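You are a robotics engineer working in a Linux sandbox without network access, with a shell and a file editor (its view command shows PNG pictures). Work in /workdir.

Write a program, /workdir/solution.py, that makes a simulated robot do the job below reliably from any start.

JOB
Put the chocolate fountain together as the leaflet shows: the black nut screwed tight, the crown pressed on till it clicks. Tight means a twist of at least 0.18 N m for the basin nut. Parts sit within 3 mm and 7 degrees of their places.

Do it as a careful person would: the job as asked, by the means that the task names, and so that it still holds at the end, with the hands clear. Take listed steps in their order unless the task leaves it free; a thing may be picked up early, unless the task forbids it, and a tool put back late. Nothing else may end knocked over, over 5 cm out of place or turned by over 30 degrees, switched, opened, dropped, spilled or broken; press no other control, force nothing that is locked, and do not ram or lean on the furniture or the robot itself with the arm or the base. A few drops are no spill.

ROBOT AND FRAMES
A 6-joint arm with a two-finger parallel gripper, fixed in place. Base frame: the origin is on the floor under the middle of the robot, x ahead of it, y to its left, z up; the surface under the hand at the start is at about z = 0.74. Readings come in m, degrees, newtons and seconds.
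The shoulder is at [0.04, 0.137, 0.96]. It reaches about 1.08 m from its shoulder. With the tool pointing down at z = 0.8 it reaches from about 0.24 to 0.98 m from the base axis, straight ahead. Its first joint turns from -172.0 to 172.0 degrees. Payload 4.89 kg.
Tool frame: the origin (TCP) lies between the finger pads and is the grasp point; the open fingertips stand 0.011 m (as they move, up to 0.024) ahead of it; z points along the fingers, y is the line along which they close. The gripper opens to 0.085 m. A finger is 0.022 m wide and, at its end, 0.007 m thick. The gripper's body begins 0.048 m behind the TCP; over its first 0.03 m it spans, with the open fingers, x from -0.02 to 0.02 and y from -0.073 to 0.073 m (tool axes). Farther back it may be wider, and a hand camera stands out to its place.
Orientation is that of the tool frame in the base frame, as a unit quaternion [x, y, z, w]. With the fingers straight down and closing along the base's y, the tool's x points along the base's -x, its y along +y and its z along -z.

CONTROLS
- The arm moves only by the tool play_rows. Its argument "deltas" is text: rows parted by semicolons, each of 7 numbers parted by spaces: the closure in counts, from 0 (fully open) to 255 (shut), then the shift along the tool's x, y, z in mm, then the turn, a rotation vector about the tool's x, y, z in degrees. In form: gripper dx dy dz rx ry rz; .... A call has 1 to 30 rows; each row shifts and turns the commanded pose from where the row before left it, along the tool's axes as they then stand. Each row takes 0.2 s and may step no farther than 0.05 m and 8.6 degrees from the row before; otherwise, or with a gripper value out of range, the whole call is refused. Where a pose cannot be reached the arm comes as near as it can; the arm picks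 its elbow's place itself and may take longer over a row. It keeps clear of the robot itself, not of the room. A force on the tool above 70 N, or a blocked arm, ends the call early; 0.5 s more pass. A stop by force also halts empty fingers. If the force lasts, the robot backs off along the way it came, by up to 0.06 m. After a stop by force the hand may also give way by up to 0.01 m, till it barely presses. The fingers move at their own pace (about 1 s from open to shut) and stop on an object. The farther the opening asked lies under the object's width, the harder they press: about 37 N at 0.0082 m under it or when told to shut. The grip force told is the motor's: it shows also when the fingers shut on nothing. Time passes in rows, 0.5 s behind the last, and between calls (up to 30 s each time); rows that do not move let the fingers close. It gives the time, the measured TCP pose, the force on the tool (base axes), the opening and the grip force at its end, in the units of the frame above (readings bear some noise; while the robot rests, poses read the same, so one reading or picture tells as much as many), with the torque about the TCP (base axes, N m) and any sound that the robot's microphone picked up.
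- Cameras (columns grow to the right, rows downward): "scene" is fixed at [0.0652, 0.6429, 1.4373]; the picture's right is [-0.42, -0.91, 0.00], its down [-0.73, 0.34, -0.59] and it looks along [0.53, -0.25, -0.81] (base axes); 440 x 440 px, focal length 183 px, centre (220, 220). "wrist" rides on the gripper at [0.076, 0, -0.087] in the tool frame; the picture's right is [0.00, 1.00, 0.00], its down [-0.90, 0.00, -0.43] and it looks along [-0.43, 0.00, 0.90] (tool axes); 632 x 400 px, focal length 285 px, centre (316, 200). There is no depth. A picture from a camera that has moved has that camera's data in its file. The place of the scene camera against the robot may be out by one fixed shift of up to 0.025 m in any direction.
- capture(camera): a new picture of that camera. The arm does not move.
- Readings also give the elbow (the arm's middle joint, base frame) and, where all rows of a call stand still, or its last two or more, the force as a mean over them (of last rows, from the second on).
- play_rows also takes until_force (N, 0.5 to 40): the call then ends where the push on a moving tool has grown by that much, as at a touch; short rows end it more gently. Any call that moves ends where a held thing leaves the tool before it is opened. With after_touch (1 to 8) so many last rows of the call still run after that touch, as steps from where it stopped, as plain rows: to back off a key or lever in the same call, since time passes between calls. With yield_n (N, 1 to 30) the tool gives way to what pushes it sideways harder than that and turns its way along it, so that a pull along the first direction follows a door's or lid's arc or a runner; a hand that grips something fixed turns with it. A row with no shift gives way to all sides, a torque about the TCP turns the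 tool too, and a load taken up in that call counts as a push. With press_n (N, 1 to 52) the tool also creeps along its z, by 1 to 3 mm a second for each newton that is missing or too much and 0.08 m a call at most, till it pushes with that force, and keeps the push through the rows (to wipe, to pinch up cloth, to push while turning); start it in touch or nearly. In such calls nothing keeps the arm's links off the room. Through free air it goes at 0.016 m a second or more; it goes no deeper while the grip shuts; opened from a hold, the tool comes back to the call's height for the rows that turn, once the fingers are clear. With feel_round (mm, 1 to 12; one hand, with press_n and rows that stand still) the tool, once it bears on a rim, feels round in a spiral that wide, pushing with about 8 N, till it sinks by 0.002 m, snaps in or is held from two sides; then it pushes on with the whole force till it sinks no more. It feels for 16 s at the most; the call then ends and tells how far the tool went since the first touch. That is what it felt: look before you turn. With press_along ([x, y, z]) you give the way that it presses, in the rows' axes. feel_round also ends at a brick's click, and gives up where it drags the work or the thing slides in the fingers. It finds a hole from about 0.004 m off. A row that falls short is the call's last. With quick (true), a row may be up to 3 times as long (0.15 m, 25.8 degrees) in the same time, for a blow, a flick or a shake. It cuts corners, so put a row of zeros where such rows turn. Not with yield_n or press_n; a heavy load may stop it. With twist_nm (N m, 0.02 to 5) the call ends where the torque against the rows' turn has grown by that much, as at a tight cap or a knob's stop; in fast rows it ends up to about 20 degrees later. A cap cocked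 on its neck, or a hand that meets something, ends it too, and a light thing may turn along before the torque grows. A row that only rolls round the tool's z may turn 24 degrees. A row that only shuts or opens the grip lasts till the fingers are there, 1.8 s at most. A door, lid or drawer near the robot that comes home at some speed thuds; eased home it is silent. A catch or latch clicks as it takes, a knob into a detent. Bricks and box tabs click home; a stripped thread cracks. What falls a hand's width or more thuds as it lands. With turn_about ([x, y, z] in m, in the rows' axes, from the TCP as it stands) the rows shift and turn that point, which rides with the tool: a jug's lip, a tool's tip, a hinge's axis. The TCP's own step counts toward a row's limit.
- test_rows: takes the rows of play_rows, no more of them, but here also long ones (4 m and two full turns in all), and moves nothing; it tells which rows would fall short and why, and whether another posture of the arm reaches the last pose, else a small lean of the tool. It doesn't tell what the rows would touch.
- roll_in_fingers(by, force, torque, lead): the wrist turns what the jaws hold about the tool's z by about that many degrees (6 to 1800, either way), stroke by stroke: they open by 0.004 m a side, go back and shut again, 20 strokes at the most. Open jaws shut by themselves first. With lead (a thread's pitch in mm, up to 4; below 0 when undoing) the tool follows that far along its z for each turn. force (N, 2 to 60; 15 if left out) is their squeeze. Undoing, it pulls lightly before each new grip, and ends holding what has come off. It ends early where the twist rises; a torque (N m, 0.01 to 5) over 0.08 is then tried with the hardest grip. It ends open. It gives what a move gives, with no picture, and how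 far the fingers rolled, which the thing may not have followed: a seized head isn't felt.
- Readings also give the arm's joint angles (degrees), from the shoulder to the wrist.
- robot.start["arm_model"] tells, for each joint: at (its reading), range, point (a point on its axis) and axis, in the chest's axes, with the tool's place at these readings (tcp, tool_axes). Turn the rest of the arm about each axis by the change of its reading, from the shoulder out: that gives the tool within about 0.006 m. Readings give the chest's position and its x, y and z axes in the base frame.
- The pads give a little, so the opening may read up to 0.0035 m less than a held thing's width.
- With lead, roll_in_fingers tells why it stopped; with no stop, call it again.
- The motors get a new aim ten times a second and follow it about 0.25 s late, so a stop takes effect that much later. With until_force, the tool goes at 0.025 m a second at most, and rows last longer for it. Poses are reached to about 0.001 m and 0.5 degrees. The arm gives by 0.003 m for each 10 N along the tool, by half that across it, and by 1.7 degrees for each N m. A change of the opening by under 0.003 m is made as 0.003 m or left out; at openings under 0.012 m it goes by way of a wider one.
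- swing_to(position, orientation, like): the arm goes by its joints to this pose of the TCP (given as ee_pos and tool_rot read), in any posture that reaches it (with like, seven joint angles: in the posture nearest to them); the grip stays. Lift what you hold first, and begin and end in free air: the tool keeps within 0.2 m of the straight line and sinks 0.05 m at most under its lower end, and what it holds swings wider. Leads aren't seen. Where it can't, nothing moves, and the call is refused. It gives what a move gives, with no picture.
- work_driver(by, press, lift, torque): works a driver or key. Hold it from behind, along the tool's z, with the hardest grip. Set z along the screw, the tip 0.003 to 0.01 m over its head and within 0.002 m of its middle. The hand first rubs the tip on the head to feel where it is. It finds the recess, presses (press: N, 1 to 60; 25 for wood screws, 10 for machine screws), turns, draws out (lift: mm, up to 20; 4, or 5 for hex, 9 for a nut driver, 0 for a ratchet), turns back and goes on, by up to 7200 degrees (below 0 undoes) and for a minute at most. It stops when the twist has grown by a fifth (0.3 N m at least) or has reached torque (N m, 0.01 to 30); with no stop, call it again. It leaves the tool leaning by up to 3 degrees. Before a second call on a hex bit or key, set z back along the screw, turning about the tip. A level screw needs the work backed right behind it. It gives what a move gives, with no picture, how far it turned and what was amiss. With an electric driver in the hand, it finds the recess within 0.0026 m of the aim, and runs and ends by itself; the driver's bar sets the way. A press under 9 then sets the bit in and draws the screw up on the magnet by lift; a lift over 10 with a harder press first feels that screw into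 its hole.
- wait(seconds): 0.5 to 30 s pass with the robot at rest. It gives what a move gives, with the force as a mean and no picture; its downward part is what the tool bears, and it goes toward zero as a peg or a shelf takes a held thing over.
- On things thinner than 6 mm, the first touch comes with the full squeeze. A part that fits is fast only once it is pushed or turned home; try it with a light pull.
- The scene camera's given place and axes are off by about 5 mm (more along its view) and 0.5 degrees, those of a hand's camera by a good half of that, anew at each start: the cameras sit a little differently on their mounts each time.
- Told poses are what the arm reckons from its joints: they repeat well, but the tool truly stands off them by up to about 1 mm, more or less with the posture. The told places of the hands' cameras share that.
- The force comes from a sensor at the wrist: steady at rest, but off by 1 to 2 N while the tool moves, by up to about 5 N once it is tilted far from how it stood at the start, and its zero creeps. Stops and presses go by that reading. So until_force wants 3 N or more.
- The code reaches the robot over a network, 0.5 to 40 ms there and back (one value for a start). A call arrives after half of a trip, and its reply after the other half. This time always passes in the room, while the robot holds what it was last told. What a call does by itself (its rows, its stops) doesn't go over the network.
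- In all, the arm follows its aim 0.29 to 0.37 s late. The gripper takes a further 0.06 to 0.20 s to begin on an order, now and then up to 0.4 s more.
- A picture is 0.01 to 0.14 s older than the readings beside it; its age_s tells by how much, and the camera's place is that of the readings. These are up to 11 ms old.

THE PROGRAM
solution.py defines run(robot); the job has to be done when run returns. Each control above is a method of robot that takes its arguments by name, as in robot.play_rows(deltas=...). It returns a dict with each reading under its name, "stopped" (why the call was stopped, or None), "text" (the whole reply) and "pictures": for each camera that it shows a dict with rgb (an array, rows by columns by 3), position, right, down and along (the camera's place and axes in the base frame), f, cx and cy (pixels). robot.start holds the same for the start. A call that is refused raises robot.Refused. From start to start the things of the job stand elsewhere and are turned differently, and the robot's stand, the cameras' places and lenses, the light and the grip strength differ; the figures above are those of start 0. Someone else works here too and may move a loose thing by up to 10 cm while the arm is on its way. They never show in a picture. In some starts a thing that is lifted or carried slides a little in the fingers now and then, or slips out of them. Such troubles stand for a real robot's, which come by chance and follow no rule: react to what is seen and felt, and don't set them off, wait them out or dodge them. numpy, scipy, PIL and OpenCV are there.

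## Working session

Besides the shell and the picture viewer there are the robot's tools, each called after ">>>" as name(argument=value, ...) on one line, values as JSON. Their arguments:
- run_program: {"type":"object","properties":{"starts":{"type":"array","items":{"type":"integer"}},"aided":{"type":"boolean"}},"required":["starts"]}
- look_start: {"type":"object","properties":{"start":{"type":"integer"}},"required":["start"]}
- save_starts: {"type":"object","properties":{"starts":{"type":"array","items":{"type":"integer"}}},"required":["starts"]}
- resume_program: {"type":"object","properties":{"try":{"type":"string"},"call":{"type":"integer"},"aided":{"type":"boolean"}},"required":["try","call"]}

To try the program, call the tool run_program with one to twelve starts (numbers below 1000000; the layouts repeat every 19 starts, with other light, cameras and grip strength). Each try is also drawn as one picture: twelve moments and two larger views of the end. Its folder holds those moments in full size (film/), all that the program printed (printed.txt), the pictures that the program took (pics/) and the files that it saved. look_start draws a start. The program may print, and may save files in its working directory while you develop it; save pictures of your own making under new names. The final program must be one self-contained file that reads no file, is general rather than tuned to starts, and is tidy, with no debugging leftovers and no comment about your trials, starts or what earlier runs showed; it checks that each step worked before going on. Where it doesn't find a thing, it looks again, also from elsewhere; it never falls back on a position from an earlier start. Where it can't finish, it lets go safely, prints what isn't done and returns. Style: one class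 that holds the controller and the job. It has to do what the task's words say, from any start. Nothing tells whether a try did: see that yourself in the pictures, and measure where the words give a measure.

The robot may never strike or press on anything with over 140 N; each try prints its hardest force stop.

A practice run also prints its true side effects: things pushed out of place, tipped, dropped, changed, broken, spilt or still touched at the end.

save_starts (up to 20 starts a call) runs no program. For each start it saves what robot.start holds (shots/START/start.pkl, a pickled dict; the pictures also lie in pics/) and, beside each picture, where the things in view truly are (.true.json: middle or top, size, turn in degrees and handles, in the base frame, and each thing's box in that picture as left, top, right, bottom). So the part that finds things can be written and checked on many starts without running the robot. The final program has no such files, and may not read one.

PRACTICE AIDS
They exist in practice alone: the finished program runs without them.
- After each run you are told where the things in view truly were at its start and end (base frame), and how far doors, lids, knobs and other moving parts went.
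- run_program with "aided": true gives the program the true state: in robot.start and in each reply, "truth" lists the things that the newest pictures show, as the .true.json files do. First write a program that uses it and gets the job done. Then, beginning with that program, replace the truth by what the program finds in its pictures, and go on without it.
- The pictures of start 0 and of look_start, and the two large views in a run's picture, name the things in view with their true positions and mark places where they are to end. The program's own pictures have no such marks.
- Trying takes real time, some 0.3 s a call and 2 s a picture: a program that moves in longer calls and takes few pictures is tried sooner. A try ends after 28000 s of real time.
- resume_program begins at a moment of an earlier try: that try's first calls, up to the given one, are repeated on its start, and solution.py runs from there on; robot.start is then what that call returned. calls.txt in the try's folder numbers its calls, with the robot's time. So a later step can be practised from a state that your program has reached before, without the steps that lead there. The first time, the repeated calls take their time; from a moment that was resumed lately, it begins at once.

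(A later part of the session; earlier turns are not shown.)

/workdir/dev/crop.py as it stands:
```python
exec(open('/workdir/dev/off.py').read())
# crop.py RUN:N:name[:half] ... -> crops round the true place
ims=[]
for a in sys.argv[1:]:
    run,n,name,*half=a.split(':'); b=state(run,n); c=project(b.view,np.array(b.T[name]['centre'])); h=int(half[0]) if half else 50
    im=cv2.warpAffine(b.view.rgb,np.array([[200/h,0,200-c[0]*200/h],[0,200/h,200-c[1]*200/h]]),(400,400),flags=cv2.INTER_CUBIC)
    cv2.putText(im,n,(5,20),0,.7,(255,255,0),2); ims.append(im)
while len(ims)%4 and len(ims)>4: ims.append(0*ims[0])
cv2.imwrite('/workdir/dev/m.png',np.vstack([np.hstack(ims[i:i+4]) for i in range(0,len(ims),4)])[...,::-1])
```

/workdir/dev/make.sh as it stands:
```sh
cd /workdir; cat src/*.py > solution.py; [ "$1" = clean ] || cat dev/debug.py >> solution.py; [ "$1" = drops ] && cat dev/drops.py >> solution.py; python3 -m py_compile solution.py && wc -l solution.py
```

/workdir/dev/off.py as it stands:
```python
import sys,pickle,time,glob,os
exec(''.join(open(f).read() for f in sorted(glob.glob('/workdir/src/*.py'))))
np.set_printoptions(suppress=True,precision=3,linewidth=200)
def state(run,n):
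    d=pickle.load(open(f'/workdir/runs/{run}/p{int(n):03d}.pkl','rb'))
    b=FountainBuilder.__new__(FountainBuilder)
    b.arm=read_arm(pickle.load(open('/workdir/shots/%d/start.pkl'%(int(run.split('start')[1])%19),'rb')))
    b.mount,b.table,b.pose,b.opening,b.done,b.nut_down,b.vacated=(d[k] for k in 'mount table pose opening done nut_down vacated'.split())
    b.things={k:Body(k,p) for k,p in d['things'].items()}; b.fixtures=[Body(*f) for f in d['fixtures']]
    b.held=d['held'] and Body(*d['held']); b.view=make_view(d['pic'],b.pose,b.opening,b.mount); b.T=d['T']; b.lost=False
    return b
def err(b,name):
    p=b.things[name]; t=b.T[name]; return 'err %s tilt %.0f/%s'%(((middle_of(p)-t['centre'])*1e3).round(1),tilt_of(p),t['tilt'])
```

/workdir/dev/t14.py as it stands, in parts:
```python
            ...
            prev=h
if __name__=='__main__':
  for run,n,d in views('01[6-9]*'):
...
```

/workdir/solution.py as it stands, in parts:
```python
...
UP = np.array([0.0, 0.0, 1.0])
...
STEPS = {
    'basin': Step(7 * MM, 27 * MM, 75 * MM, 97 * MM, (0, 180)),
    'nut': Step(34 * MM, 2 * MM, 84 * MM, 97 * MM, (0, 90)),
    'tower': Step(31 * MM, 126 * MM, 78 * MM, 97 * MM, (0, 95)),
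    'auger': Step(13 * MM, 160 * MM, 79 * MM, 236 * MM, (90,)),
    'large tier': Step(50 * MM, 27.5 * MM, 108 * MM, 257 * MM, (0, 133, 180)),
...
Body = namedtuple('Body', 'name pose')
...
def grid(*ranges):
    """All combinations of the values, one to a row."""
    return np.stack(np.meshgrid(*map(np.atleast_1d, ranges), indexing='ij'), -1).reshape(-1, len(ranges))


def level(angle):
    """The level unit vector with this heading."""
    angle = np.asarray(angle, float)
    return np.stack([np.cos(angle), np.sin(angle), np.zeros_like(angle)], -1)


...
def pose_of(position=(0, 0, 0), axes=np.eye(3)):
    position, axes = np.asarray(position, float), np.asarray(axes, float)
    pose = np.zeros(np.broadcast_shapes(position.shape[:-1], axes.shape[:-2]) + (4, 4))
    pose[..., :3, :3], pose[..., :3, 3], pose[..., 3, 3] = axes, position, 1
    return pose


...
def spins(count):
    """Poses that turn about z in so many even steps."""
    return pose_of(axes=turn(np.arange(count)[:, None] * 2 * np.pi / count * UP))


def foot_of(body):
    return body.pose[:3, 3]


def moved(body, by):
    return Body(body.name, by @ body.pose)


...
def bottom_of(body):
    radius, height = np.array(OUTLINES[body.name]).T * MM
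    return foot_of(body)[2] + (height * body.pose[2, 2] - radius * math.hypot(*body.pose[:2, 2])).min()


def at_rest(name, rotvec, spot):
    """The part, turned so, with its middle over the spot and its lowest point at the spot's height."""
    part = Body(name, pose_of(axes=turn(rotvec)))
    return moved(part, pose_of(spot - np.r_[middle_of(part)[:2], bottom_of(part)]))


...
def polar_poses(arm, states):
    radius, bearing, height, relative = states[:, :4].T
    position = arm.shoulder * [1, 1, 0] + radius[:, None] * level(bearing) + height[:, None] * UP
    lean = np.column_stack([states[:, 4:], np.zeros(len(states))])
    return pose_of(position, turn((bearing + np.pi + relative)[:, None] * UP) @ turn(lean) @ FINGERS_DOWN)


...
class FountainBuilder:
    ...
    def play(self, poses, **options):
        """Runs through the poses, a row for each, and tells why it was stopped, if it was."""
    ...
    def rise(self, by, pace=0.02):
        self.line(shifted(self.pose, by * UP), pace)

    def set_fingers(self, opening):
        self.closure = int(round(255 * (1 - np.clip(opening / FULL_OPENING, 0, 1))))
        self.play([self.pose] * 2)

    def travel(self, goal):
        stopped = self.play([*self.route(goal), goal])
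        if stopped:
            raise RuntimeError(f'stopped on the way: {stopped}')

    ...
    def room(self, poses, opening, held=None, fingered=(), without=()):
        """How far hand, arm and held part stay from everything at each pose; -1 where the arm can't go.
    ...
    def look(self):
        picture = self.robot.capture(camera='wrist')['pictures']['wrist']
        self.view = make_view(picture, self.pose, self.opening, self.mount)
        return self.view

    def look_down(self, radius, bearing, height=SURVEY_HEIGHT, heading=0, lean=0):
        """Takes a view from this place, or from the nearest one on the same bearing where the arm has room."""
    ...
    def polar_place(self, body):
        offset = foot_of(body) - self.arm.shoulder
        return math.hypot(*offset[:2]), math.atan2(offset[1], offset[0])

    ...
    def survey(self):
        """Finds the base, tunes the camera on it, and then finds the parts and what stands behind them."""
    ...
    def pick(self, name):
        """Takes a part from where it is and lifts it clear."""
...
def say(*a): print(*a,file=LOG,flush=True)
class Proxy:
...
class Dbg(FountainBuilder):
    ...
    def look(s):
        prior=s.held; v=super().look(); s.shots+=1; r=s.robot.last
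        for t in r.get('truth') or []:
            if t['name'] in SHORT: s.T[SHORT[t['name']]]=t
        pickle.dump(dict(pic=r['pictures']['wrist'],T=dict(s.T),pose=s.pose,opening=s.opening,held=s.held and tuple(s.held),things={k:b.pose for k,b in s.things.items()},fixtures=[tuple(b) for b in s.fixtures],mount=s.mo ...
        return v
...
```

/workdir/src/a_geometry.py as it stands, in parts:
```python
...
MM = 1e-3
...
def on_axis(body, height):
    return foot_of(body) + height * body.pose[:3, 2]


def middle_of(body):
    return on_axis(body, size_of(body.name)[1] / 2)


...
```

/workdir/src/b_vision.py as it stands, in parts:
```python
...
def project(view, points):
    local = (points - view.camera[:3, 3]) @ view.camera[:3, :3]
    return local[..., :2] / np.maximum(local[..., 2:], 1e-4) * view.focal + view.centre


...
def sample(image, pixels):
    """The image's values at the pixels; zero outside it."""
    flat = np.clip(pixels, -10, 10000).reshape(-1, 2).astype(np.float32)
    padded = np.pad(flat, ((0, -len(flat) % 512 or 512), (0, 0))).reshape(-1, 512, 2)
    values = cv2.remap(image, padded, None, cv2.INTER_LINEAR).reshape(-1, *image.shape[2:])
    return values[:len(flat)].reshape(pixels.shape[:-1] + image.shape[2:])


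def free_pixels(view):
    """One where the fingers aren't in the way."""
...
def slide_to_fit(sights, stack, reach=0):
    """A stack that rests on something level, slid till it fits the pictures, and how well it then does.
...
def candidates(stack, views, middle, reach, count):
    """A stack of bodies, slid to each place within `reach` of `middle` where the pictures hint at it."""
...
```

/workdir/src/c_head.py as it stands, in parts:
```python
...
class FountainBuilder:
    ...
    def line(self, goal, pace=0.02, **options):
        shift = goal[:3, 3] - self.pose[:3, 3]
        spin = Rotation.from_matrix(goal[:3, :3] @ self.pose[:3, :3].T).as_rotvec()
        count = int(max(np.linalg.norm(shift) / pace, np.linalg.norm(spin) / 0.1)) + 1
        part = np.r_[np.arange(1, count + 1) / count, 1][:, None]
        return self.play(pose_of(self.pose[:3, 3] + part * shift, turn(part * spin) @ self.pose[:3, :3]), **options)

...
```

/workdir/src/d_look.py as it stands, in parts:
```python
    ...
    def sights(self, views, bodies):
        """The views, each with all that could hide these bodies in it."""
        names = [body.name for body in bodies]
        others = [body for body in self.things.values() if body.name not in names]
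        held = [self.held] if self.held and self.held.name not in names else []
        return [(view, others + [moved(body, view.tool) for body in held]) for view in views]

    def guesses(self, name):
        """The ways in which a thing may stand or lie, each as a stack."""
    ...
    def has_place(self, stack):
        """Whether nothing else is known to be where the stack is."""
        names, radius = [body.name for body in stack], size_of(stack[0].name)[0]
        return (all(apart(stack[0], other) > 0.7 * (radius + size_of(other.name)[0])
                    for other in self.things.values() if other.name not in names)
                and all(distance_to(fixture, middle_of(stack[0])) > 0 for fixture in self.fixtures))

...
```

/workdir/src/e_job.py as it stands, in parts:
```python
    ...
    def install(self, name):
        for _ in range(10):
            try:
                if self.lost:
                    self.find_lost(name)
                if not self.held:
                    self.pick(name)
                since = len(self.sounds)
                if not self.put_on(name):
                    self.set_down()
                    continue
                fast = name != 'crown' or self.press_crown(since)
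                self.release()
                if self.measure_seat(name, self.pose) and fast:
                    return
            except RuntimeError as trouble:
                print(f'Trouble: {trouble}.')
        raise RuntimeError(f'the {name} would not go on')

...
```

View /workdir/dev/m.png

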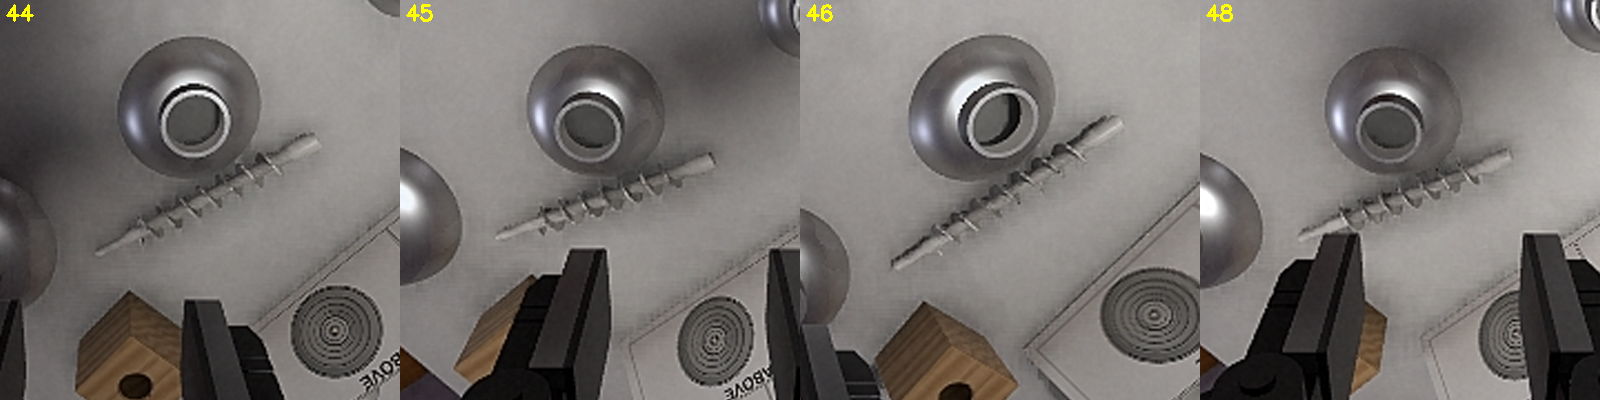

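```bash
cd /workdir && export OMP_NUM_THREADS=1 && cat > dev/t16.py <<'E'
exec(open('/workdir/dev/off.py').read())
import re
def sets():
    for run,name in (('020_start4','auger'),('020_start12','auger'),('020_start12','tower')):
        L=open(f'/workdir/runs/{run}/log.txt').read()
        L=L[L.index('find_lost '+name):]
        for n in re.findall(r'locate p(\d+) '+name,L)[:9]: yield run,int(n),name
if __name__=='__main__':
  for run,n,name in sets():
    b=state(run,n); t=b.T[name]; c=np.array(t['centre']); px=project(b.view,c)
    if not sample(free_pixels(b.view),px[None])[0]: continue
    stack=b.guesses(name)[-1 if name=='tower' else 0]; sights=b.sights([b.view],stack); out=[]
    for i,f in enumerate(candidates(stack,[b.view],b.pose[:3,3],.35,8)):
        fit=slide_to_fit(sights,f,5*MM); e=np.linalg.norm(middle_of(fit.bodies[0])-c)*1e3
        out.append('%s%.2f%s'%('' if b.has_place(f) else 'x',fit.share,'(%.0f,%.0f)'%(e,np.degrees(np.arctan2(*fit.bodies[0].pose[1::-1,2]))) if e<40 else ''))
    print(run[-7:],n,name,px.round(),*out)
E
python3 dev/t16.py
```

```text
_start4 44 auger [354. 182.] 0.20 0.08 0.17 0.06 0.11 0.10 0.08 0.14
_start4 45 auger [271. 205.] 0.06 0.00 0.12 x0.24 x0.21 -0.00 x0.14 0.21
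_start4 46 auger [441. 171.] 0.12 0.08 0.02 0.09 0.18 0.13 0.18 0.08
_start4 47 auger [540. 171.] 0.06 0.16 0.12 0.21 0.19 0.13 0.20 0.05
_start4 48 auger [292. 212.] x0.20 0.17 x0.15 0.02 0.09 0.02 x0.18 0.10
_start4 49 auger [ 27. 149.] 0.22 0.30 x0.08 0.02 0.02 x0.07 x0.14 x0.13
_start4 50 auger [494. 303.] 0.17 0.15 0.19 0.22 0.12 0.15 0.13 0.13
_start4 51 auger [293. 332.] 0.10 0.09 0.13 0.15 0.09 0.09 0.09 0.10
_start4 52 auger [ 90. 289.] 0.07 0.13 0.18 0.15 0.01 0.10 0.15 0.15
start12 146 auger [329. 220.] x0.03 0.18 0.13 x0.11 0.12 x0.18 x0.14 0.12
start12 147 auger [245. 255.] 0.10 x0.20 0.05 0.09 0.05 x0.02 0.05 x0.01
start12 148 auger [415. 214.] x0.22 0.09 0.05 0.13 0.13 0.11 0.09 0.09
start12 149 auger [417. 240.] 0.07 0.11 0.15 0.05 0.00 0.04 0.03 0.03
start12 150 auger [168. 232.] x0.21 x0.13 x0.20 x0.23 0.13 x0.00 x0.24 x0.14
start12 38 tower [285.  86.] x0.24 x0.20 x0.14 x0.16 x0.10 x0.13 x0.10 x0.11
start12 39 tower [216. 150.] x0.22 0.19 x0.23 x0.22 0.22 0.23 0.34(2,-61) 0.21
start12 40 tower [366.  35.] 0.31(10,-63) 0.11(37,-63) 0.36(2,-61) 0.31(19,-58) 0.16 0.12 0.23 0.12(21,118)
start12 42 tower [407.  80.] 0.34(1,-61) 0.19(37,-63) 0.08(17,126) 0.15(23,-57) 0.19 0.13(24,119) 0.16 0.11
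start12 43 tower [160.  62.] x0.30 x0.23 x0.21 x0.23 x0.16 x0.14 0.17 0.20
start12 44 tower [579. 189.] 0.12 0.18 0.13 0.14 0.13 0.17 0.13 0.21
start12 46 tower [199. 244.] 0.39(3,-61) x0.21 0.15(37,-57) 0.24 x0.13 0.14 x0.19 x0.17
```

```bash
cd /workdir && export OMP_NUM_THREADS=1 && cat > dev/collect.py <<'E'


def run(robot):
    s=Dbg(Proxy(robot)); s.survey(); R=np.random.default_rng(int(s.mount[0,3]*1e7))
    for name,tilts in (('auger',(0,10)),('tower',(30,50)),('crown',(20,100)),('small tier',(20,80))):
      try:
        s.pick(name); part=moved(s.held,s.pose)
        for k in range(3000):
            way=(foot_of(s.things['base'])-foot_of(part))*[1,1,0]
            spot=np.r_[middle_of(part)[:2],s.table+R.uniform(.05,.15)]+way*R.uniform(.1,.6)+R.normal(0,.03,3)*[1,1,0]
            t=math.radians(R.uniform(*tilts))*(1-k/4000)
            p=at_rest(name,t*level(R.uniform(0,7)),spot); pose=p.pose@spins(24)[R.integers(24)]@np.linalg.inv(s.held.pose)
            if s.room(pose[None],s.opening,s.held)[0]>.015 and np.linalg.norm(Rotation.from_matrix(pose[:3,:3]@s.pose[:3,:3].T).as_rotvec())<2: break
        s.travel(pose); part=moved(s.held,s.pose); s.held=None; s.set_fingers(STEPS[name].width+.02); s.play([s.pose]*5); s.rise(.04)
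        s.things[name]=moved(part,pose_of((s.table-bottom_of(part))*UP)); radius,bearing=s.polar_place(s.things[name]); n=s.shots
        for out,aside in [(radius - 0.08, bearing), (radius - 0.18, bearing + 0.15), (radius, bearing - 0.15)]: s.look_down(out,aside)
        c=np.array(s.T[name]['centre']); s.things[name]=at_rest(name,[0,0,0],np.r_[c[:2],s.table]); radius,bearing=s.polar_place(s.things[name])
        if name in('auger','tower'): s.things[name]=Body(name,pose_of(np.r_[c[:2],s.table-.11]))
        for h in (.22,.12):
            for dr,hd in grid([0,-.04,.04,-.08],[0,1.5,-1.5]):
                pose=polar_poses(s.arm,np.array([[radius+dr-.03,bearing,s.table+h,hd,0,0]]))
                if s.room(pose,s.opening)[0]>.015: s.travel(pose[0]); s.look(); break
        say('SET',name,n+1,s.shots,s.T[name]); print(name,s.T[name]['tilt'],s.T[name]['centre'])
      except RuntimeError as e: print(name,e); s.lost=False
E
bash dev/make.sh; cat dev/collect.py >> solution.py
```

```text
1520 solution.py
```

>>> run_program(starts=[1,2,5,6,8,11,13,14], aided=true)

```text
start 1: the program ran to its end; ended at 257 s after 124 calls; force stops 0; side effects: fount auger on the floor; picture: runs/021_start1/film.png
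truly, at the start (base frame, m): fountain base middle [0.755, -0.069, 0.788], turned -123.0 degrees; fountain basin middle [0.676, 0.134, 0.761], turned 128.0 degrees; fountain tower middle [0.828, 0.218, 0.819], turned -139.0 degrees; white auger middle [1.13, -0.069, 0.835], turned -136.0 degrees; large fountain tier middle [0.866, -0.229, 0.761], turned 15.0 degrees; medium fountain tier middle [0.95, -0.023, 0.758], turned -144.0 degrees; small fountain tier middle [0.794, 0.355, 0.756], turned -144.0 degrees; basin nut middle [1.057, -0.129, 0.746], turned -168.0 degrees; fountain crown middle [0.827, 0.062, 0.756], turned -14.0 degrees; pink box lid flap middle [0.389, 0.233, 0.741], turned to 0.0 degrees (shut 90.0, open 0.0); pink box left lid wing middle [0.387, 0.372, 0.741], turned to 0.0 degrees (shut 90.0, open 0.0); pink box lid middle [0.316, 0.306, 0.741], turned to 0.0 degrees (shut 90.0, open 0.0); pink box right lid wing middle [0.25, 0.235, 0.741], turned to 0.0 degrees (shut 90.0, open 0.0); pink box back wall middle [0.241, 0.381, 0.741], turned to -0.0 degrees (shut 90.0, open 0.0); pink box left back ear middle [0.316, 0.457, 0.741], turned to 0.0 degrees (shut 90.0, open 0.0); pink box right back ear middle [0.165, 0.306, 0.741], turned to 0.0 degrees (shut 90.0, open 0.0)
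truly, at the end (base frame, m): fountain base middle [0.755, -0.069, 0.788], turned -123.0 degrees; fountain basin middle [0.674, 0.135, 0.761], turned 128.0 degrees; fountain tower middle [0.879, 0.182, 0.762], turned -25.0 degrees; white auger middle [1.416, -0.689, 0.011], turned 61.0 degrees; large fountain tier middle [0.866, -0.229, 0.761], turned 15.0 degrees; medium fountain tier middle [0.952, -0.025, 0.758], turned -144.0 degrees; small fountain tier middle [0.681, 0.135, 0.766], turned 18.0 degrees; basin nut middle [1.057, -0.129, 0.746], turned -168.0 degrees; fountain crown middle [0.912, 0.036, 0.765], turned 41.0 degrees; pink box lid flap middle [0.389, 0.233, 0.741], turned to 0.0 degrees (shut 90.0, open 0.0); pink box left lid wing middle [0.387, 0.372, 0.741], turned to 0.0 degrees (shut 90.0, open 0.0); pink box lid middle [0.316, 0.306, 0.741], turned to 0.0 degrees (shut 90.0, open 0.0); pink box right lid wing middle [0.25, 0.235, 0.741], turned to 0.0 degrees (shut 90.0, open 0.0); fountain leaflet middle [1.09, 0.22, 0.873], turned -45.0 degrees
truly, parts that move: pink box lid flap turns from 90 (shut) to 0 (open) degrees: 0 at the start, 0 to 0 on the way, 0 at the end; pink box left lid wing turns from 90 (shut) to 0 (open) degrees: 0 at the start, 0 to 0 on the way, 0 at the end; pink box lid turns from 90 (shut) to 0 (open) degrees: 0 at the start, 0 to 0 on the way, 0 at the end; pink box right lid wing turns from 90 (shut) to 0 (open) degrees: 0 at the start, 0 to 0 on the way, 0 at the end; pink box back wall turns from 90 (shut) to 0 (open) degrees: -0 at the start, -0 to -0 on the way, -0 at the end; pink box left back ear turns from 90 (shut) to 0 (open) degrees: 0 at the start, 0 to 0 on the way, 0 at the end; pink box right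 back ear turns from 90 (shut) to 0 (open) degrees: 0 at the start, 0 to 0 on the way, 0 at the end; pink box left side turns from 90 (shut) to 0 (open) degrees: 0 at the start, 0 to 0 on the way, 0 at the end
auger 90 [1.416, -0.689, 0.011]
tower 95 [0.875, 0.187, 0.762]
crown 67 [0.912, 0.036, 0.765]
small tier 126 [0.681, 0.135, 0.766]

start 2: the program ran to its end; ended at 226 s after 122 calls; force stops 0; side effects: none; picture: runs/021_start2/film.png
truly, at the start (base frame, m): fountain base middle [0.555, 0.533, 0.788], turned -5.0 degrees; fountain basin middle [0.342, 0.505, 0.761], turned -18.0 degrees; fountain tower middle [0.356, 0.662, 0.819], turned -64.0 degrees; white auger middle [0.806, 0.686, 0.835], turned -62.0 degrees; large fountain tier middle [0.744, 0.517, 0.761], turned -111.0 degrees; medium fountain tier middle [0.666, 0.71, 0.758], turned -98.0 degrees; small fountain tier middle [0.531, 0.711, 0.756], turned -43.0 degrees; basin nut middle [0.567, 0.391, 0.746], turned 109.0 degrees; fountain crown middle [0.27, 0.774, 0.756], turned -18.0 degrees
truly, at the end (base frame, m): fountain base middle [0.555, 0.533, 0.788], turned -5.0 degrees; fountain basin middle [0.342, 0.505, 0.761], turned -18.0 degrees; fountain tower middle [0.309, 0.661, 0.762], turned -102.0 degrees; white auger middle [0.625, 0.6, 0.751], turned -106.0 degrees; large fountain tier middle [0.744, 0.517, 0.761], turned -111.0 degrees; medium fountain tier middle [0.666, 0.71, 0.758], turned -98.0 degrees; small fountain tier middle [0.535, 0.674, 0.756], turned 54.0 degrees; fountain crown middle [0.275, 0.606, 0.765], turned -6.0 degrees; fountain leaflet middle [0.534, 0.887, 0.873], turned 1.0 degrees; auger stand middle [0.806, 0.686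, 0.773], turned 28.0 degrees
truly, parts that move: pink box lid flap turns from 90 (shut) to 0 (open) degrees: 0 at the start, 0 to 0 on the way, 0 at the end; pink box left lid wing turns from 90 (shut) to 0 (open) degrees: 0 at the start, 0 to 0 on the way, 0 at the end; pink box lid turns from 90 (shut) to 0 (open) degrees: 0 at the start, 0 to 0 on the way, 0 at the end; pink box right lid wing turns from 90 (shut) to 0 (open) degrees: 0 at the start, 0 to 0 on the way, 0 at the end; pink box left back ear turns from 90 (shut) to 0 (open) degrees: 0 at the start, 0 to 0 on the way, 0 at the end; pink box back wall turns from 90 (shut) to 0 (open) degrees: -0 at the start, -0 to -0 on the way, -0 at the end
auger 90 [0.625, 0.6, 0.751]
tower 95 [0.309, 0.661, 0.762]
crown 67 [0.275, 0.606, 0.765]
small tier 0 [0.535, 0.674, 0.756]

start 5: the program ran to its end; ended at 234 s after 125 calls; force stops 0; side effects: none; picture: runs/021_start5/film.png
truly, at the start (base frame, m): fountain base middle [0.383, 0.553, 0.788], turned 1.0 degrees; fountain basin middle [0.134, 0.558, 0.761], turned -120.0 degrees; fountain tower middle [0.052, 0.796, 0.819], turned -43.0 degrees; white auger middle [0.592, 0.679, 0.835], turned -70.0 degrees; large fountain tier middle [0.576, 0.471, 0.761], turned -4.0 degrees; medium fountain tier middle [0.473, 0.708, 0.758], turned -86.0 degrees; small fountain tier middle [0.326, 0.717, 0.756], turned -96.0 degrees; basin nut middle [0.686, 0.726, 0.746], turned -64.0 degrees; fountain crown middle [0.14, 0.728, 0.756], turned -86.0 degrees; pink box left lid wing middle [-0.189, 0.487, 0.741], turned to 0.0 degrees (shut 90.0, open 0.0); pink box lid middle [-0.192, 0.39, 0.741], turned to 0.0 degrees (shut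 90.0, open 0.0); pink box lid flap middle [-0.09, 0.39, 0.741], turned to 0.0 degrees (shut 90.0, open 0.0); pink box left back ear middle [-0.3, 0.497, 0.741], turned to 0.0 degrees (shut 90.0, open 0.0); pink box back wall middle [-0.299, 0.39, 0.741], turned to -0.0 degrees (shut 90.0, open 0.0); pink box right lid wing middle [-0.189, 0.293, 0.741], turned to 0.0 degrees (shut 90.0, open 0.0); pink box right back ear middle [-0.3, 0.283, 0.741], turned to 0.0 degrees (shut 90.0, open 0.0)
truly, at the end (base frame, m): fountain base middle [0.383, 0.553, 0.788], turned 1.0 degrees; fountain basin middle [0.134, 0.558, 0.761], turned -120.0 degrees; fountain tower middle [-0.195, 0.966, 0.761], turned 121.0 degrees; white auger middle [0.459, 0.473, 0.751], turned 116.0 degrees; large fountain tier middle [0.577, 0.47, 0.761], turned -3.0 degrees; medium fountain tier middle [0.473, 0.708, 0.758], turned -86.0 degrees; small fountain tier middle [0.352, 0.72, 0.756], turned 8.0 degrees; basin nut middle [0.686, 0.726, 0.746], turned -64.0 degrees; fountain crown middle [0.143, 0.685, 0.765], turned -160.0 degrees; fountain leaflet middle [0.443, 0.885, 0.873], turned -2.0 degrees; auger stand middle [0.592, 0.679, 0.773], turned 20.0 degrees
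truly, parts that move: pink box left lid wing turns from 90 (shut) to 0 (open) degrees: 0 at the start, 0 to 0 on the way, 0 at the end; pink box lid turns from 90 (shut) to 0 (open) degrees: 0 at the start, 0 to 0 on the way, 0 at the end; pink box lid flap turns from 90 (shut) to 0 (open) degrees: 0 at the start, 0 to 0 on the way, 0 at the end; pink box left back ear turns from 90 (shut) to 0 (open) degrees: 0 at the start, 0 to 0 on the way, 0 at the end; pink box back wall turns from 90 (shut) to 0 (open) degrees: -0 at the start, -0 to -0 on the way, -0 at the end; pink box right lid wing turns from 90 (shut) to 0 (open) degrees: 0 at the start, 0 to 0 on the way, 0 at the end; pink box right back ear turns from 90 (shut) to 0 (open) degrees: 0 at the start, 0 to 0 on the way, 0 at the end
auger 90 [0.459, 0.473, 0.751]
tower 95 [-0.195, 0.966, 0.761]
crown 67 [0.143, 0.685, 0.765]
small tier 0 [0.352, 0.72, 0.756]

start 6: the program ran to its end; ended at 241 s after 124 calls; force stops 0; side effects: fount auger on the floor; picture: runs/021_start6/film.png
truly, at the start (base frame, m): fountain base middle [0.392, 0.601, 0.788], turned -179.0 degrees; fountain basin middle [0.176, 0.618, 0.761], turned 178.0 degrees; fountain tower middle [0.509, 0.591, 0.819], turned -15.0 degrees; white auger middle [0.724, 0.742, 0.835], turned -98.0 degrees; large fountain tier middle [0.705, 0.593, 0.761], turned -160.0 degrees; medium fountain tier middle [0.518, 0.745, 0.758], turned -88.0 degrees; small fountain tier middle [0.32, 0.747, 0.756], turned 2.0 degrees; basin nut middle [0.593, 0.446, 0.746], turned -32.0 degrees; fountain crown middle [0.111, 0.798, 0.756], turned -114.0 degrees; pink box left lid wing middle [-0.139, 0.537, 0.741], turned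 to 0.0 degrees (shut 90.0, open 0.0); pink box lid flap middle [-0.04, 0.44, 0.741], turned to 0.0 degrees (shut 90.0, open 0.0); pink box lid middle [-0.142, 0.44, 0.741], turned to 0.0 degrees (shut 90.0, open 0.0); pink box left back ear middle [-0.25, 0.547, 0.741], turned to 0.0 degrees (shut 90.0, open 0.0); pink box right lid wing middle [-0.139, 0.343, 0.741], turned to 0.0 degrees (shut 90.0, open 0.0); pink box back wall middle [-0.249, 0.44, 0.741], turned to -0.0 degrees (shut 90.0, open 0.0); pink box right back ear middle [-0.25, 0.333, 0.741], turned to 0.0 degrees (shut 90.0, open 0.0)
truly, at the end (base frame, m): fountain base middle [0.386, 0.546, 0.788], turned -176.0 degrees; fountain basin middle [0.176, 0.618, 0.761], turned 178.0 degrees; fountain tower middle [0.57, 0.71, 0.762], turned -45.0 degrees; large fountain tier middle [0.705, 0.593, 0.761], turned -160.0 degrees; medium fountain tier middle [0.518, 0.745, 0.758], turned -88.0 degrees; small fountain tier middle [0.39, 0.671, 0.756], turned 34.0 degrees; basin nut middle [0.593, 0.446, 0.746], turned -32.0 degrees; fountain crown middle [0.183, 0.72, 0.765], turned -7.0 degrees; fountain leaflet middle [0.505, 0.923, 0.873], turned -2.0 degrees; auger stand middle [0.724, 0.742, 0.773], turned -8.0 degrees
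truly, parts that move: pink box left lid wing turns from 90 (shut) to 0 (open) degrees: 0 at the start, 0 to 0 on the way, 0 at the end; pink box lid flap turns from 90 (shut) to 0 (open) degrees: 0 at the start, 0 to 0 on the way, 0 at the end; pink box lid turns from 90 (shut) to 0 (open) degrees: 0 at the start, 0 to 0 on the way, 0 at the end; pink box left back ear turns from 90 (shut) to 0 (open) degrees: 0 at the start, 0 to 0 on the way, 0 at the end; pink box right lid wing turns from 90 (shut) to 0 (open) degrees: 0 at the start, 0 to 0 on the way, 0 at the end; pink box back wall turns from 90 (shut) to 0 (open) degrees: -0 at the start, -0 to -0 on the way, -0 at the end; pink box right back ear turns from 90 (shut) to 0 (open) degrees: 0 at the start, 0 to 0 on the way, 0 at the end; pink box right side turns from 90 (shut) to 0 (open) degrees: -0 at the start, -0 to -0 on the way, -0 at the end
auger 90 [0.905, 0.545, 0.011]
tower 95 [0.57, 0.71, 0.762]
crown 73 [0.183, 0.72, 0.765]
small tier 0 [0.39, 0.671, 0.756]

start 8: the program ran to its end; ended at 235 s after 125 calls; force stops 0; side effects: none; picture: runs/021_start8/film.png
truly, at the start (base frame, m): fountain base middle [0.405, 0.542, 0.788], turned -12.0 degrees; fountain basin middle [0.171, 0.453, 0.761], turned -63.0 degrees; fountain tower middle [0.265, 0.631, 0.819], turned 117.0 degrees; white auger middle [0.713, 0.678, 0.835], turned -71.0 degrees; large fountain tier middle [0.672, 0.43, 0.761], turned -151.0 degrees; medium fountain tier middle [0.584, 0.661, 0.758], turned -85.0 degrees; small fountain tier middle [0.4, 0.721, 0.756], turned -114.0 degrees; basin nut middle [0.544, 0.493, 0.746], turned 16.0 degrees; fountain crown middle [0.11, 0.724, 0.756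], turned 172.0 degrees
truly, at the end (base frame, m): fountain base middle [0.405, 0.542, 0.788], turned -12.0 degrees; fountain basin middle [0.171, 0.453, 0.761], turned -63.0 degrees; fountain tower middle [0.22, 0.71, 0.762], turned 54.0 degrees; white auger middle [0.673, 0.576, 0.751], turned -179.0 degrees; large fountain tier middle [0.672, 0.43, 0.761], turned -151.0 degrees; medium fountain tier middle [0.584, 0.661, 0.758], turned -85.0 degrees; small fountain tier middle [0.391, 0.772, 0.756], turned 88.0 degrees; fountain crown middle [0.359, 0.639, 0.765], turned 79.0 degrees; fountain leaflet middle [0.46, 0.891, 0.873], turned -1.0 degrees; auger stand middle [0.713, 0.678, 0.773], turned 19.0 degrees
truly, parts that move: pink box lid flap turns from 90 (shut) to 0 (open) degrees: 0 at the start, 0 to 0 on the way, 0 at the end; pink box left lid wing turns from 90 (shut) to 0 (open) degrees: 0 at the start, 0 to 0 on the way, 0 at the end; pink box lid turns from 90 (shut) to 0 (open) degrees: 0 at the start, 0 to 0 on the way, 0 at the end; pink box right lid wing turns from 90 (shut) to 0 (open) degrees: 0 at the start, 0 to 0 on the way, 0 at the end; pink box left back ear turns from 90 (shut) to 0 (open) degrees: 0 at the start, 0 to 0 on the way, 0 at the end; pink box back wall turns from 90 (shut) to 0 (open) degrees: -0 at the start, -0 to -0 on the way, -0 at the end
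auger 90 [0.673, 0.576, 0.751]
tower 0 [0.282, 0.623, 0.819]
crown 67 [0.357, 0.644, 0.765]
small tier 180 [0.391, 0.772, 0.756]

start 11: the program ran to its end; ended at 228 s after 125 calls; force stops 0; side effects: none; picture: runs/021_start11/film.png
truly, at the start (base frame, m): fountain base middle [0.442, 0.509, 0.788], turned -158.0 degrees; fountain basin middle [0.2, 0.492, 0.761], turned -103.0 degrees; fountain tower middle [0.204, 0.645, 0.819], turned 38.0 degrees; white auger middle [0.675, 0.712, 0.835], turned -73.0 degrees; large fountain tier middle [0.692, 0.58, 0.761], turned -171.0 degrees; medium fountain tier middle [0.518, 0.698, 0.758], turned 146.0 degrees; small fountain tier middle [0.373, 0.7, 0.756], turned -86.0 degrees; basin nut middle [0.472, 0.33, 0.746], turned -180.0 degrees; fountain crown middle [0.123, 0.762, 0.756], turned 25.0 degrees; pink box lid flap middle [-0.04, 0.39, 0.741], turned to 0.0 degrees (shut 90.0, open 0.0)
truly, at the end (base frame, m): fountain base middle [0.442, 0.509, 0.788], turned -158.0 degrees; fountain basin middle [0.2, 0.492, 0.761], turned -103.0 degrees; fountain tower middle [0.235, 0.755, 0.762], turned -104.0 degrees; white auger middle [0.485, 0.64, 0.751], turned 66.0 degrees; large fountain tier middle [0.692, 0.58, 0.761], turned -171.0 degrees; medium fountain tier middle [0.519, 0.699, 0.758], turned 147.0 degrees; small fountain tier middle [0.406, 0.719, 0.756], turned -177.0 degrees; basin nut middle [0.472, 0.33, 0.746], turned -180.0 degrees; fountain crown middle [0.272, 0.646, 0.756], turned 137.0 degrees; fountain leaflet middle [0.46, 0.884, 0.873], turned 0.0 degrees; auger stand middle [0.675, 0.712, 0.773], turned 17.0 degrees
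truly, parts that move: pink box lid flap turns from 90 (shut) to 0 (open) degrees: 0 at the start, 0 to 0 on the way, 0 at the end; pink box left lid wing turns from 90 (shut) to 0 (open) degrees: 0 at the start, 0 to 0 on the way, 0 at the end; pink box lid turns from 90 (shut) to 0 (open) degrees: 0 at the start, 0 to 0 on the way, 0 at the end; pink box right lid wing turns from 90 (shut) to 0 (open) degrees: 0 at the start, 0 to 0 on the way, 0 at the end
auger 90 [0.486, 0.644, 0.751]
tower 0 [0.266, 0.621, 0.819]
crown 180 [0.272, 0.646, 0.756]
small tier 180 [0.406, 0.719, 0.756]

start 13: the program ran to its end; ended at 244 s after 118 calls; force stops 0; side effects: none; picture: runs/021_start13/film.png
truly, at the start (base frame, m): fountain base middle [0.313, 0.567, 0.788], turned -6.0 degrees; fountain basin middle [0.138, 0.367, 0.761], turned 83.0 degrees; fountain tower middle [0.028, 0.619, 0.819], turned 117.0 degrees; white auger middle [0.57, 0.674, 0.835], turned -108.0 degrees; large fountain tier middle [0.519, 0.469, 0.761], turned -158.0 degrees; medium fountain tier middle [0.413, 0.716, 0.758], turned 1.0 degrees; small fountain tier middle [0.255, 0.721, 0.756], turned -78.0 degrees; basin nut middle [0.284, 0.423, 0.746], turned 121.0 degrees; fountain crown middle [0.001, 0.788, 0.756], turned 101.0 degrees
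truly, at the end (base frame, m): fountain base middle [0.313, 0.567, 0.788], turned -6.0 degrees; fountain basin middle [0.138, 0.367, 0.761], turned 83.0 degrees; fountain tower middle [0.248, 0.722, 0.792], turned 151.0 degrees; white auger middle [0.352, 0.707, 0.751], turned 27.0 degrees; large fountain tier middle [0.519, 0.469, 0.761], turned -158.0 degrees; medium fountain tier middle [0.416, 0.718, 0.758], turned 2.0 degrees; small fountain tier middle [0.266, 0.743, 0.756], turned -84.0 degrees; basin nut middle [0.284, 0.423, 0.746], turned 121.0 degrees; fountain crown middle [0.163, 0.754, 0.756], turned 129.0 degrees; pink box lid flap middle [-0.14, 0.39, 0.741], turned to 0.0 degrees (shut 90.0, open 0.0); pink box left lid wing middle [-0.239, 0.487, 0.741], turned to 0.0 degrees (shut 90.0, open 0.0); pink box lid middle [-0.242, 0.39, 0.741], turned to 0.0 degrees (shut 90.0, open 0.0); pink box right lid wing middle [-0.239, 0.293, 0.741], turned to 0.0 degrees (shut 90.0, open 0.0)
truly, parts that move: pink box lid flap turns from 90 (shut) to 0 (open) degrees: 0 at the start, 0 to 0 on the way, 0 at the end; pink box left lid wing turns from 90 (shut) to 0 (open) degrees: 0 at the start, 0 to 0 on the way, 0 at the end; pink box lid turns from 90 (shut) to 0 (open) degrees: 0 at the start, 0 to 0 on the way, 0 at the end; pink box right lid wing turns from 90 (shut) to 0 (open) degrees: 0 at the start, 0 to 0 on the way, 0 at the end; pink box left back ear turns from 90 (shut) to 0 (open) degrees: 0 at the start, 0 to 0 on the way, 0 at the end
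auger 90 [0.324, 0.694, 0.751]
tower 68 [0.248, 0.722, 0.792]
crown 180 [0.163, 0.754, 0.756]
small tier the small tier is nowhere to be seen

start 14: the program ran to its end; ended at 236 s after 122 calls; force stops 0; side effects: none; picture: runs/021_start14/film.png
truly, at the start (base frame, m): fountain base middle [0.465, 0.568, 0.788], turned 2.0 degrees; fountain basin middle [0.241, 0.482, 0.761], turned -150.0 degrees; fountain tower middle [0.189, 0.801, 0.819], turned 128.0 degrees; white auger middle [0.793, 0.642, 0.835], turned -87.0 degrees; large fountain tier middle [0.676, 0.51, 0.761], turned -105.0 degrees; medium fountain tier middle [0.594, 0.667, 0.758], turned -82.0 degrees; small fountain tier middle [0.306, 0.665, 0.756], turned -113.0 degrees; basin nut middle [0.565, 0.43, 0.746], turned -88.0 degrees; fountain crown middle [0.178, 0.681, 0.756], turned 34.0 degrees
truly, at the end (base frame, m): fountain base middle [0.465, 0.568, 0.788], turned 2.0 degrees; fountain basin middle [0.241, 0.482, 0.761], turned -150.0 degrees; fountain tower middle [0.374, 0.608, 0.761], turned -57.0 degrees; white auger middle [0.606, 0.563, 0.768], turned 6.0 degrees; large fountain tier middle [0.677, 0.51, 0.761], turned -105.0 degrees; medium fountain tier middle [0.594, 0.668, 0.758], turned -82.0 degrees; small fountain tier middle [0.349, 0.633, 0.779], turned -111.0 degrees; basin nut middle [0.565, 0.43, 0.746], turned -88.0 degrees; fountain crown middle [0.28, 0.773, 0.765], turned 43.0 degrees; fountain leaflet middle [0.523, 0.889, 0.873], turned 1.0 degrees; pink box lid flap middle [0.01, 0.39, 0.741], turned to 0.0 degrees (shut 90.0, open 0.0)
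truly, parts that move: pink box lid flap turns from 90 (shut) to 0 (open) degrees: 0 at the start, 0 to 0 on the way, 0 at the end; pink box left lid wing turns from 90 (shut) to 0 (open) degrees: 0 at the start, 0 to 0 on the way, 0 at the end; pink box lid turns from 90 (shut) to 0 (open) degrees: 0 at the start, 0 to 0 on the way, 0 at the end; pink box right lid wing turns from 90 (shut) to 0 (open) degrees: 0 at the start, 0 to 0 on the way, 0 at the end; pink box left back ear turns from 90 (shut) to 0 (open) degrees: 0 at the start, 0 to 0 on the way, 0 at the end; pink box back wall turns from 90 (shut) to 0 (open) degrees: -0 at the start, -0 to -0 on the way, -0 at the end
auger 73 [0.606, 0.563, 0.768]
tower 95 [0.363, 0.616, 0.762]
crown 67 [0.28, 0.773, 0.765]
small tier 52 [0.349, 0.633, 0.779]
```

```bash
cd /workdir && export OMP_NUM_THREADS=1 && grep -h SET runs/021_start{2,5,8,11,13,14}/log.txt | cut -c1-22 | tr '\n' ';'; python3 dev/crop.py 021_start2:18:auger:170 021_start5:18:auger:170 021_start8:18:auger:170 021_start11:18:auger:170 021_start13:18:auger:170 021_start14:18:auger:170 021_start2:26:tower:170 021_start14:26:tower:170
```

```text
SET auger 15 19 {'name;SET tower 23 27 {'name;SET crown 31 35 {'name;SET small tier 39 43 {;SET auger 17 21 {'name;SET tower 25 27 {'name;SET crown 32 36 {'name;SET small tier 40 44 {;SET auger 15 19 {'name;SET tower 23 27 {'name;SET crown 32 36 {'name;SET small tier 40 44 {;SET auger 15 19 {'name;SET tower 23 27 {'name;SET crown 32 36 {'name;SET small tier 40 44 {;SET auger 15 19 {'name;SET tower 23 27 {'name;SET crown 31 35 {'name;SET auger 15 19 {'name;SET tower 23 27 {'name;SET crown 31 35 {'name;SET small tier 39 43 {;
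```

View /workdir/dev/m.png

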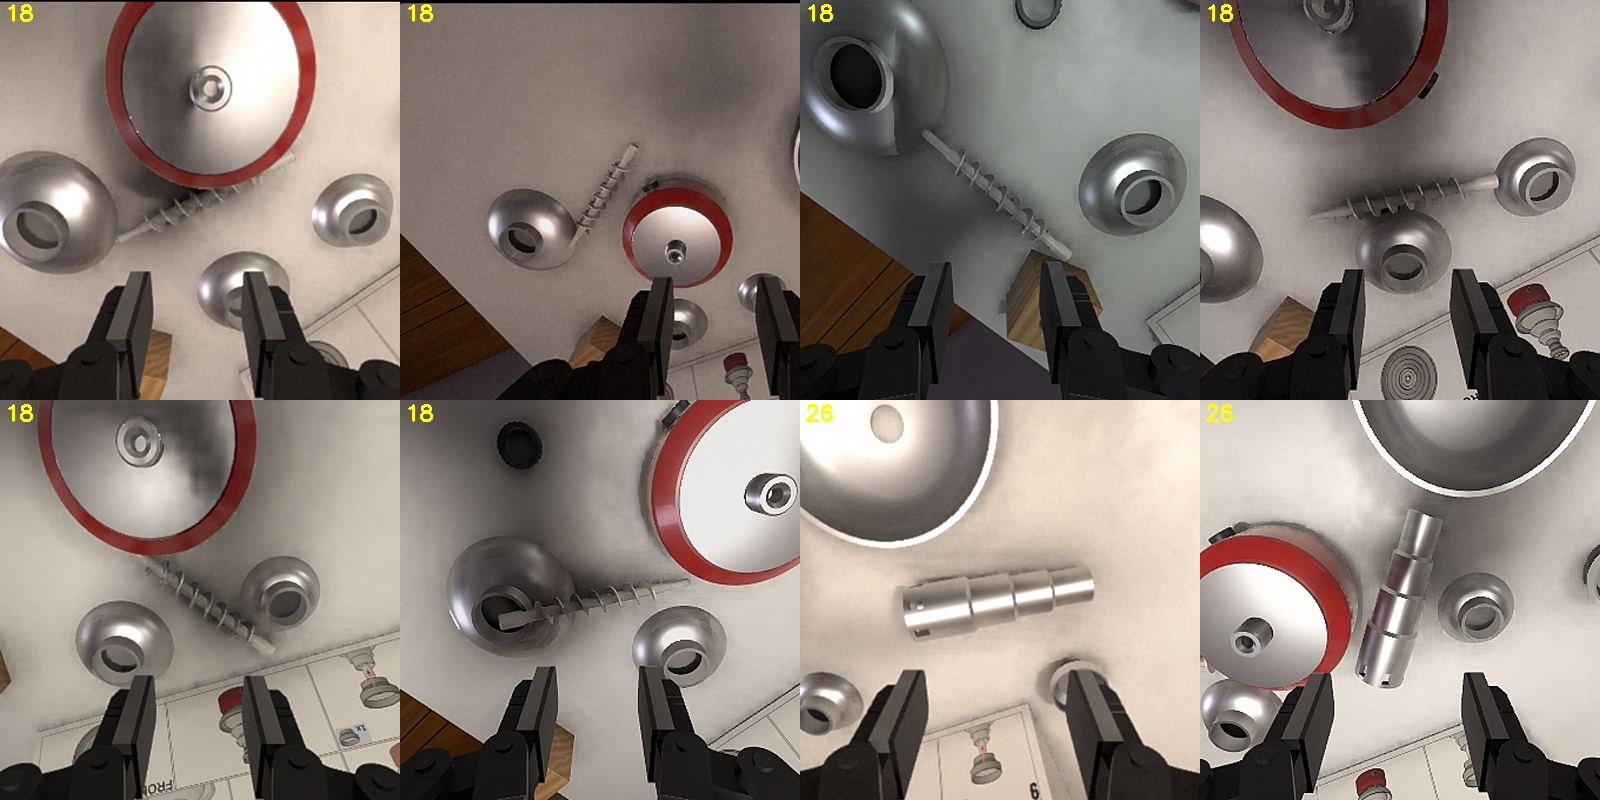

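```bash
cd /workdir && export OMP_NUM_THREADS=1 && cat > dev/t17.py <<'E'
exec(open('/workdir/dev/off.py').read())
ims=[]
for run,n in (('021_start8',19),('021_start11',19),('021_start5',21)):
    b=state(run,n); c=np.array(b.T['auger']['centre']); v=b.view; best=(-1,)
    for a in np.radians(np.arange(0,360,1.5)):
        p=at_rest('auger',np.pi/2*level(a+np.pi/2),np.r_[c[:2],b.table]); s=[(v,[])]
        if abs(np.sin(a-math.radians(b.T['auger']['yaw'])))>2: continue
        pts=on_axis(p,0)+np.linspace(.02,.15,60)[:,None]*p.pose[:3,2]+np.linspace(-.008,.008,5)[:,None,None]*level(a+np.pi/2)
        e=np.linalg.norm(sample(v.ridges,project(v,pts.reshape(-1,3))),axis=1).mean()
        if e>best[0]: best=e,a,p
    _,a,p=best
    u,w=np.meshgrid(np.arange(-100,100,.125),np.arange(-16,16,.125))
    px=project(v,middle_of(p)+(u[...,None]*level(a)+w[...,None]*level(a+np.pi/2))*MM).astype(np.float32)
    im=cv2.remap(v.rgb,px,None,cv2.INTER_CUBIC); im=cv2.normalize(im,None,0,255,cv2.NORM_MINMAX)
    for k in range(-90,91,10): cv2.line(im,(int((k+100)*8),0),(int((k+100)*8),10),(255,255,0))
    for k in range(-10,11,5): cv2.line(im,(0,int((k+16)*8)),(15,int((k+16)*8)),(255,255,0))
    ims.append(im); print(np.degrees(a),b.T['auger'],v.camera[:3,3]-c)
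cv2.imwrite('dev/m.png',np.vstack(ims)[...,::-1])
E
python3 dev/t17.py
```

```text
93.0 {'name': 'white auger', 'centre': [0.673, 0.576, 0.751], 'size': [0.023, 0.023, 0.178], 'yaw': -179.0, 'tilt': 90, 'foot_top_z': [0.736, 0.767]} [-0.076 -0.07   0.188]
154.5 {'name': 'white auger', 'centre': [0.486, 0.644, 0.751], 'size': [0.023, 0.023, 0.178], 'yaw': 68.0, 'tilt': 90, 'foot_top_z': [0.738, 0.765]} [-0.054 -0.09   0.194]
24.000000000000004 {'name': 'white auger', 'centre': [0.459, 0.473, 0.751], 'size': [0.023, 0.023, 0.178], 'yaw': 116.0, 'tilt': 90, 'foot_top_z': [0.739, 0.763]} [-0.068 -0.084  0.193]
```

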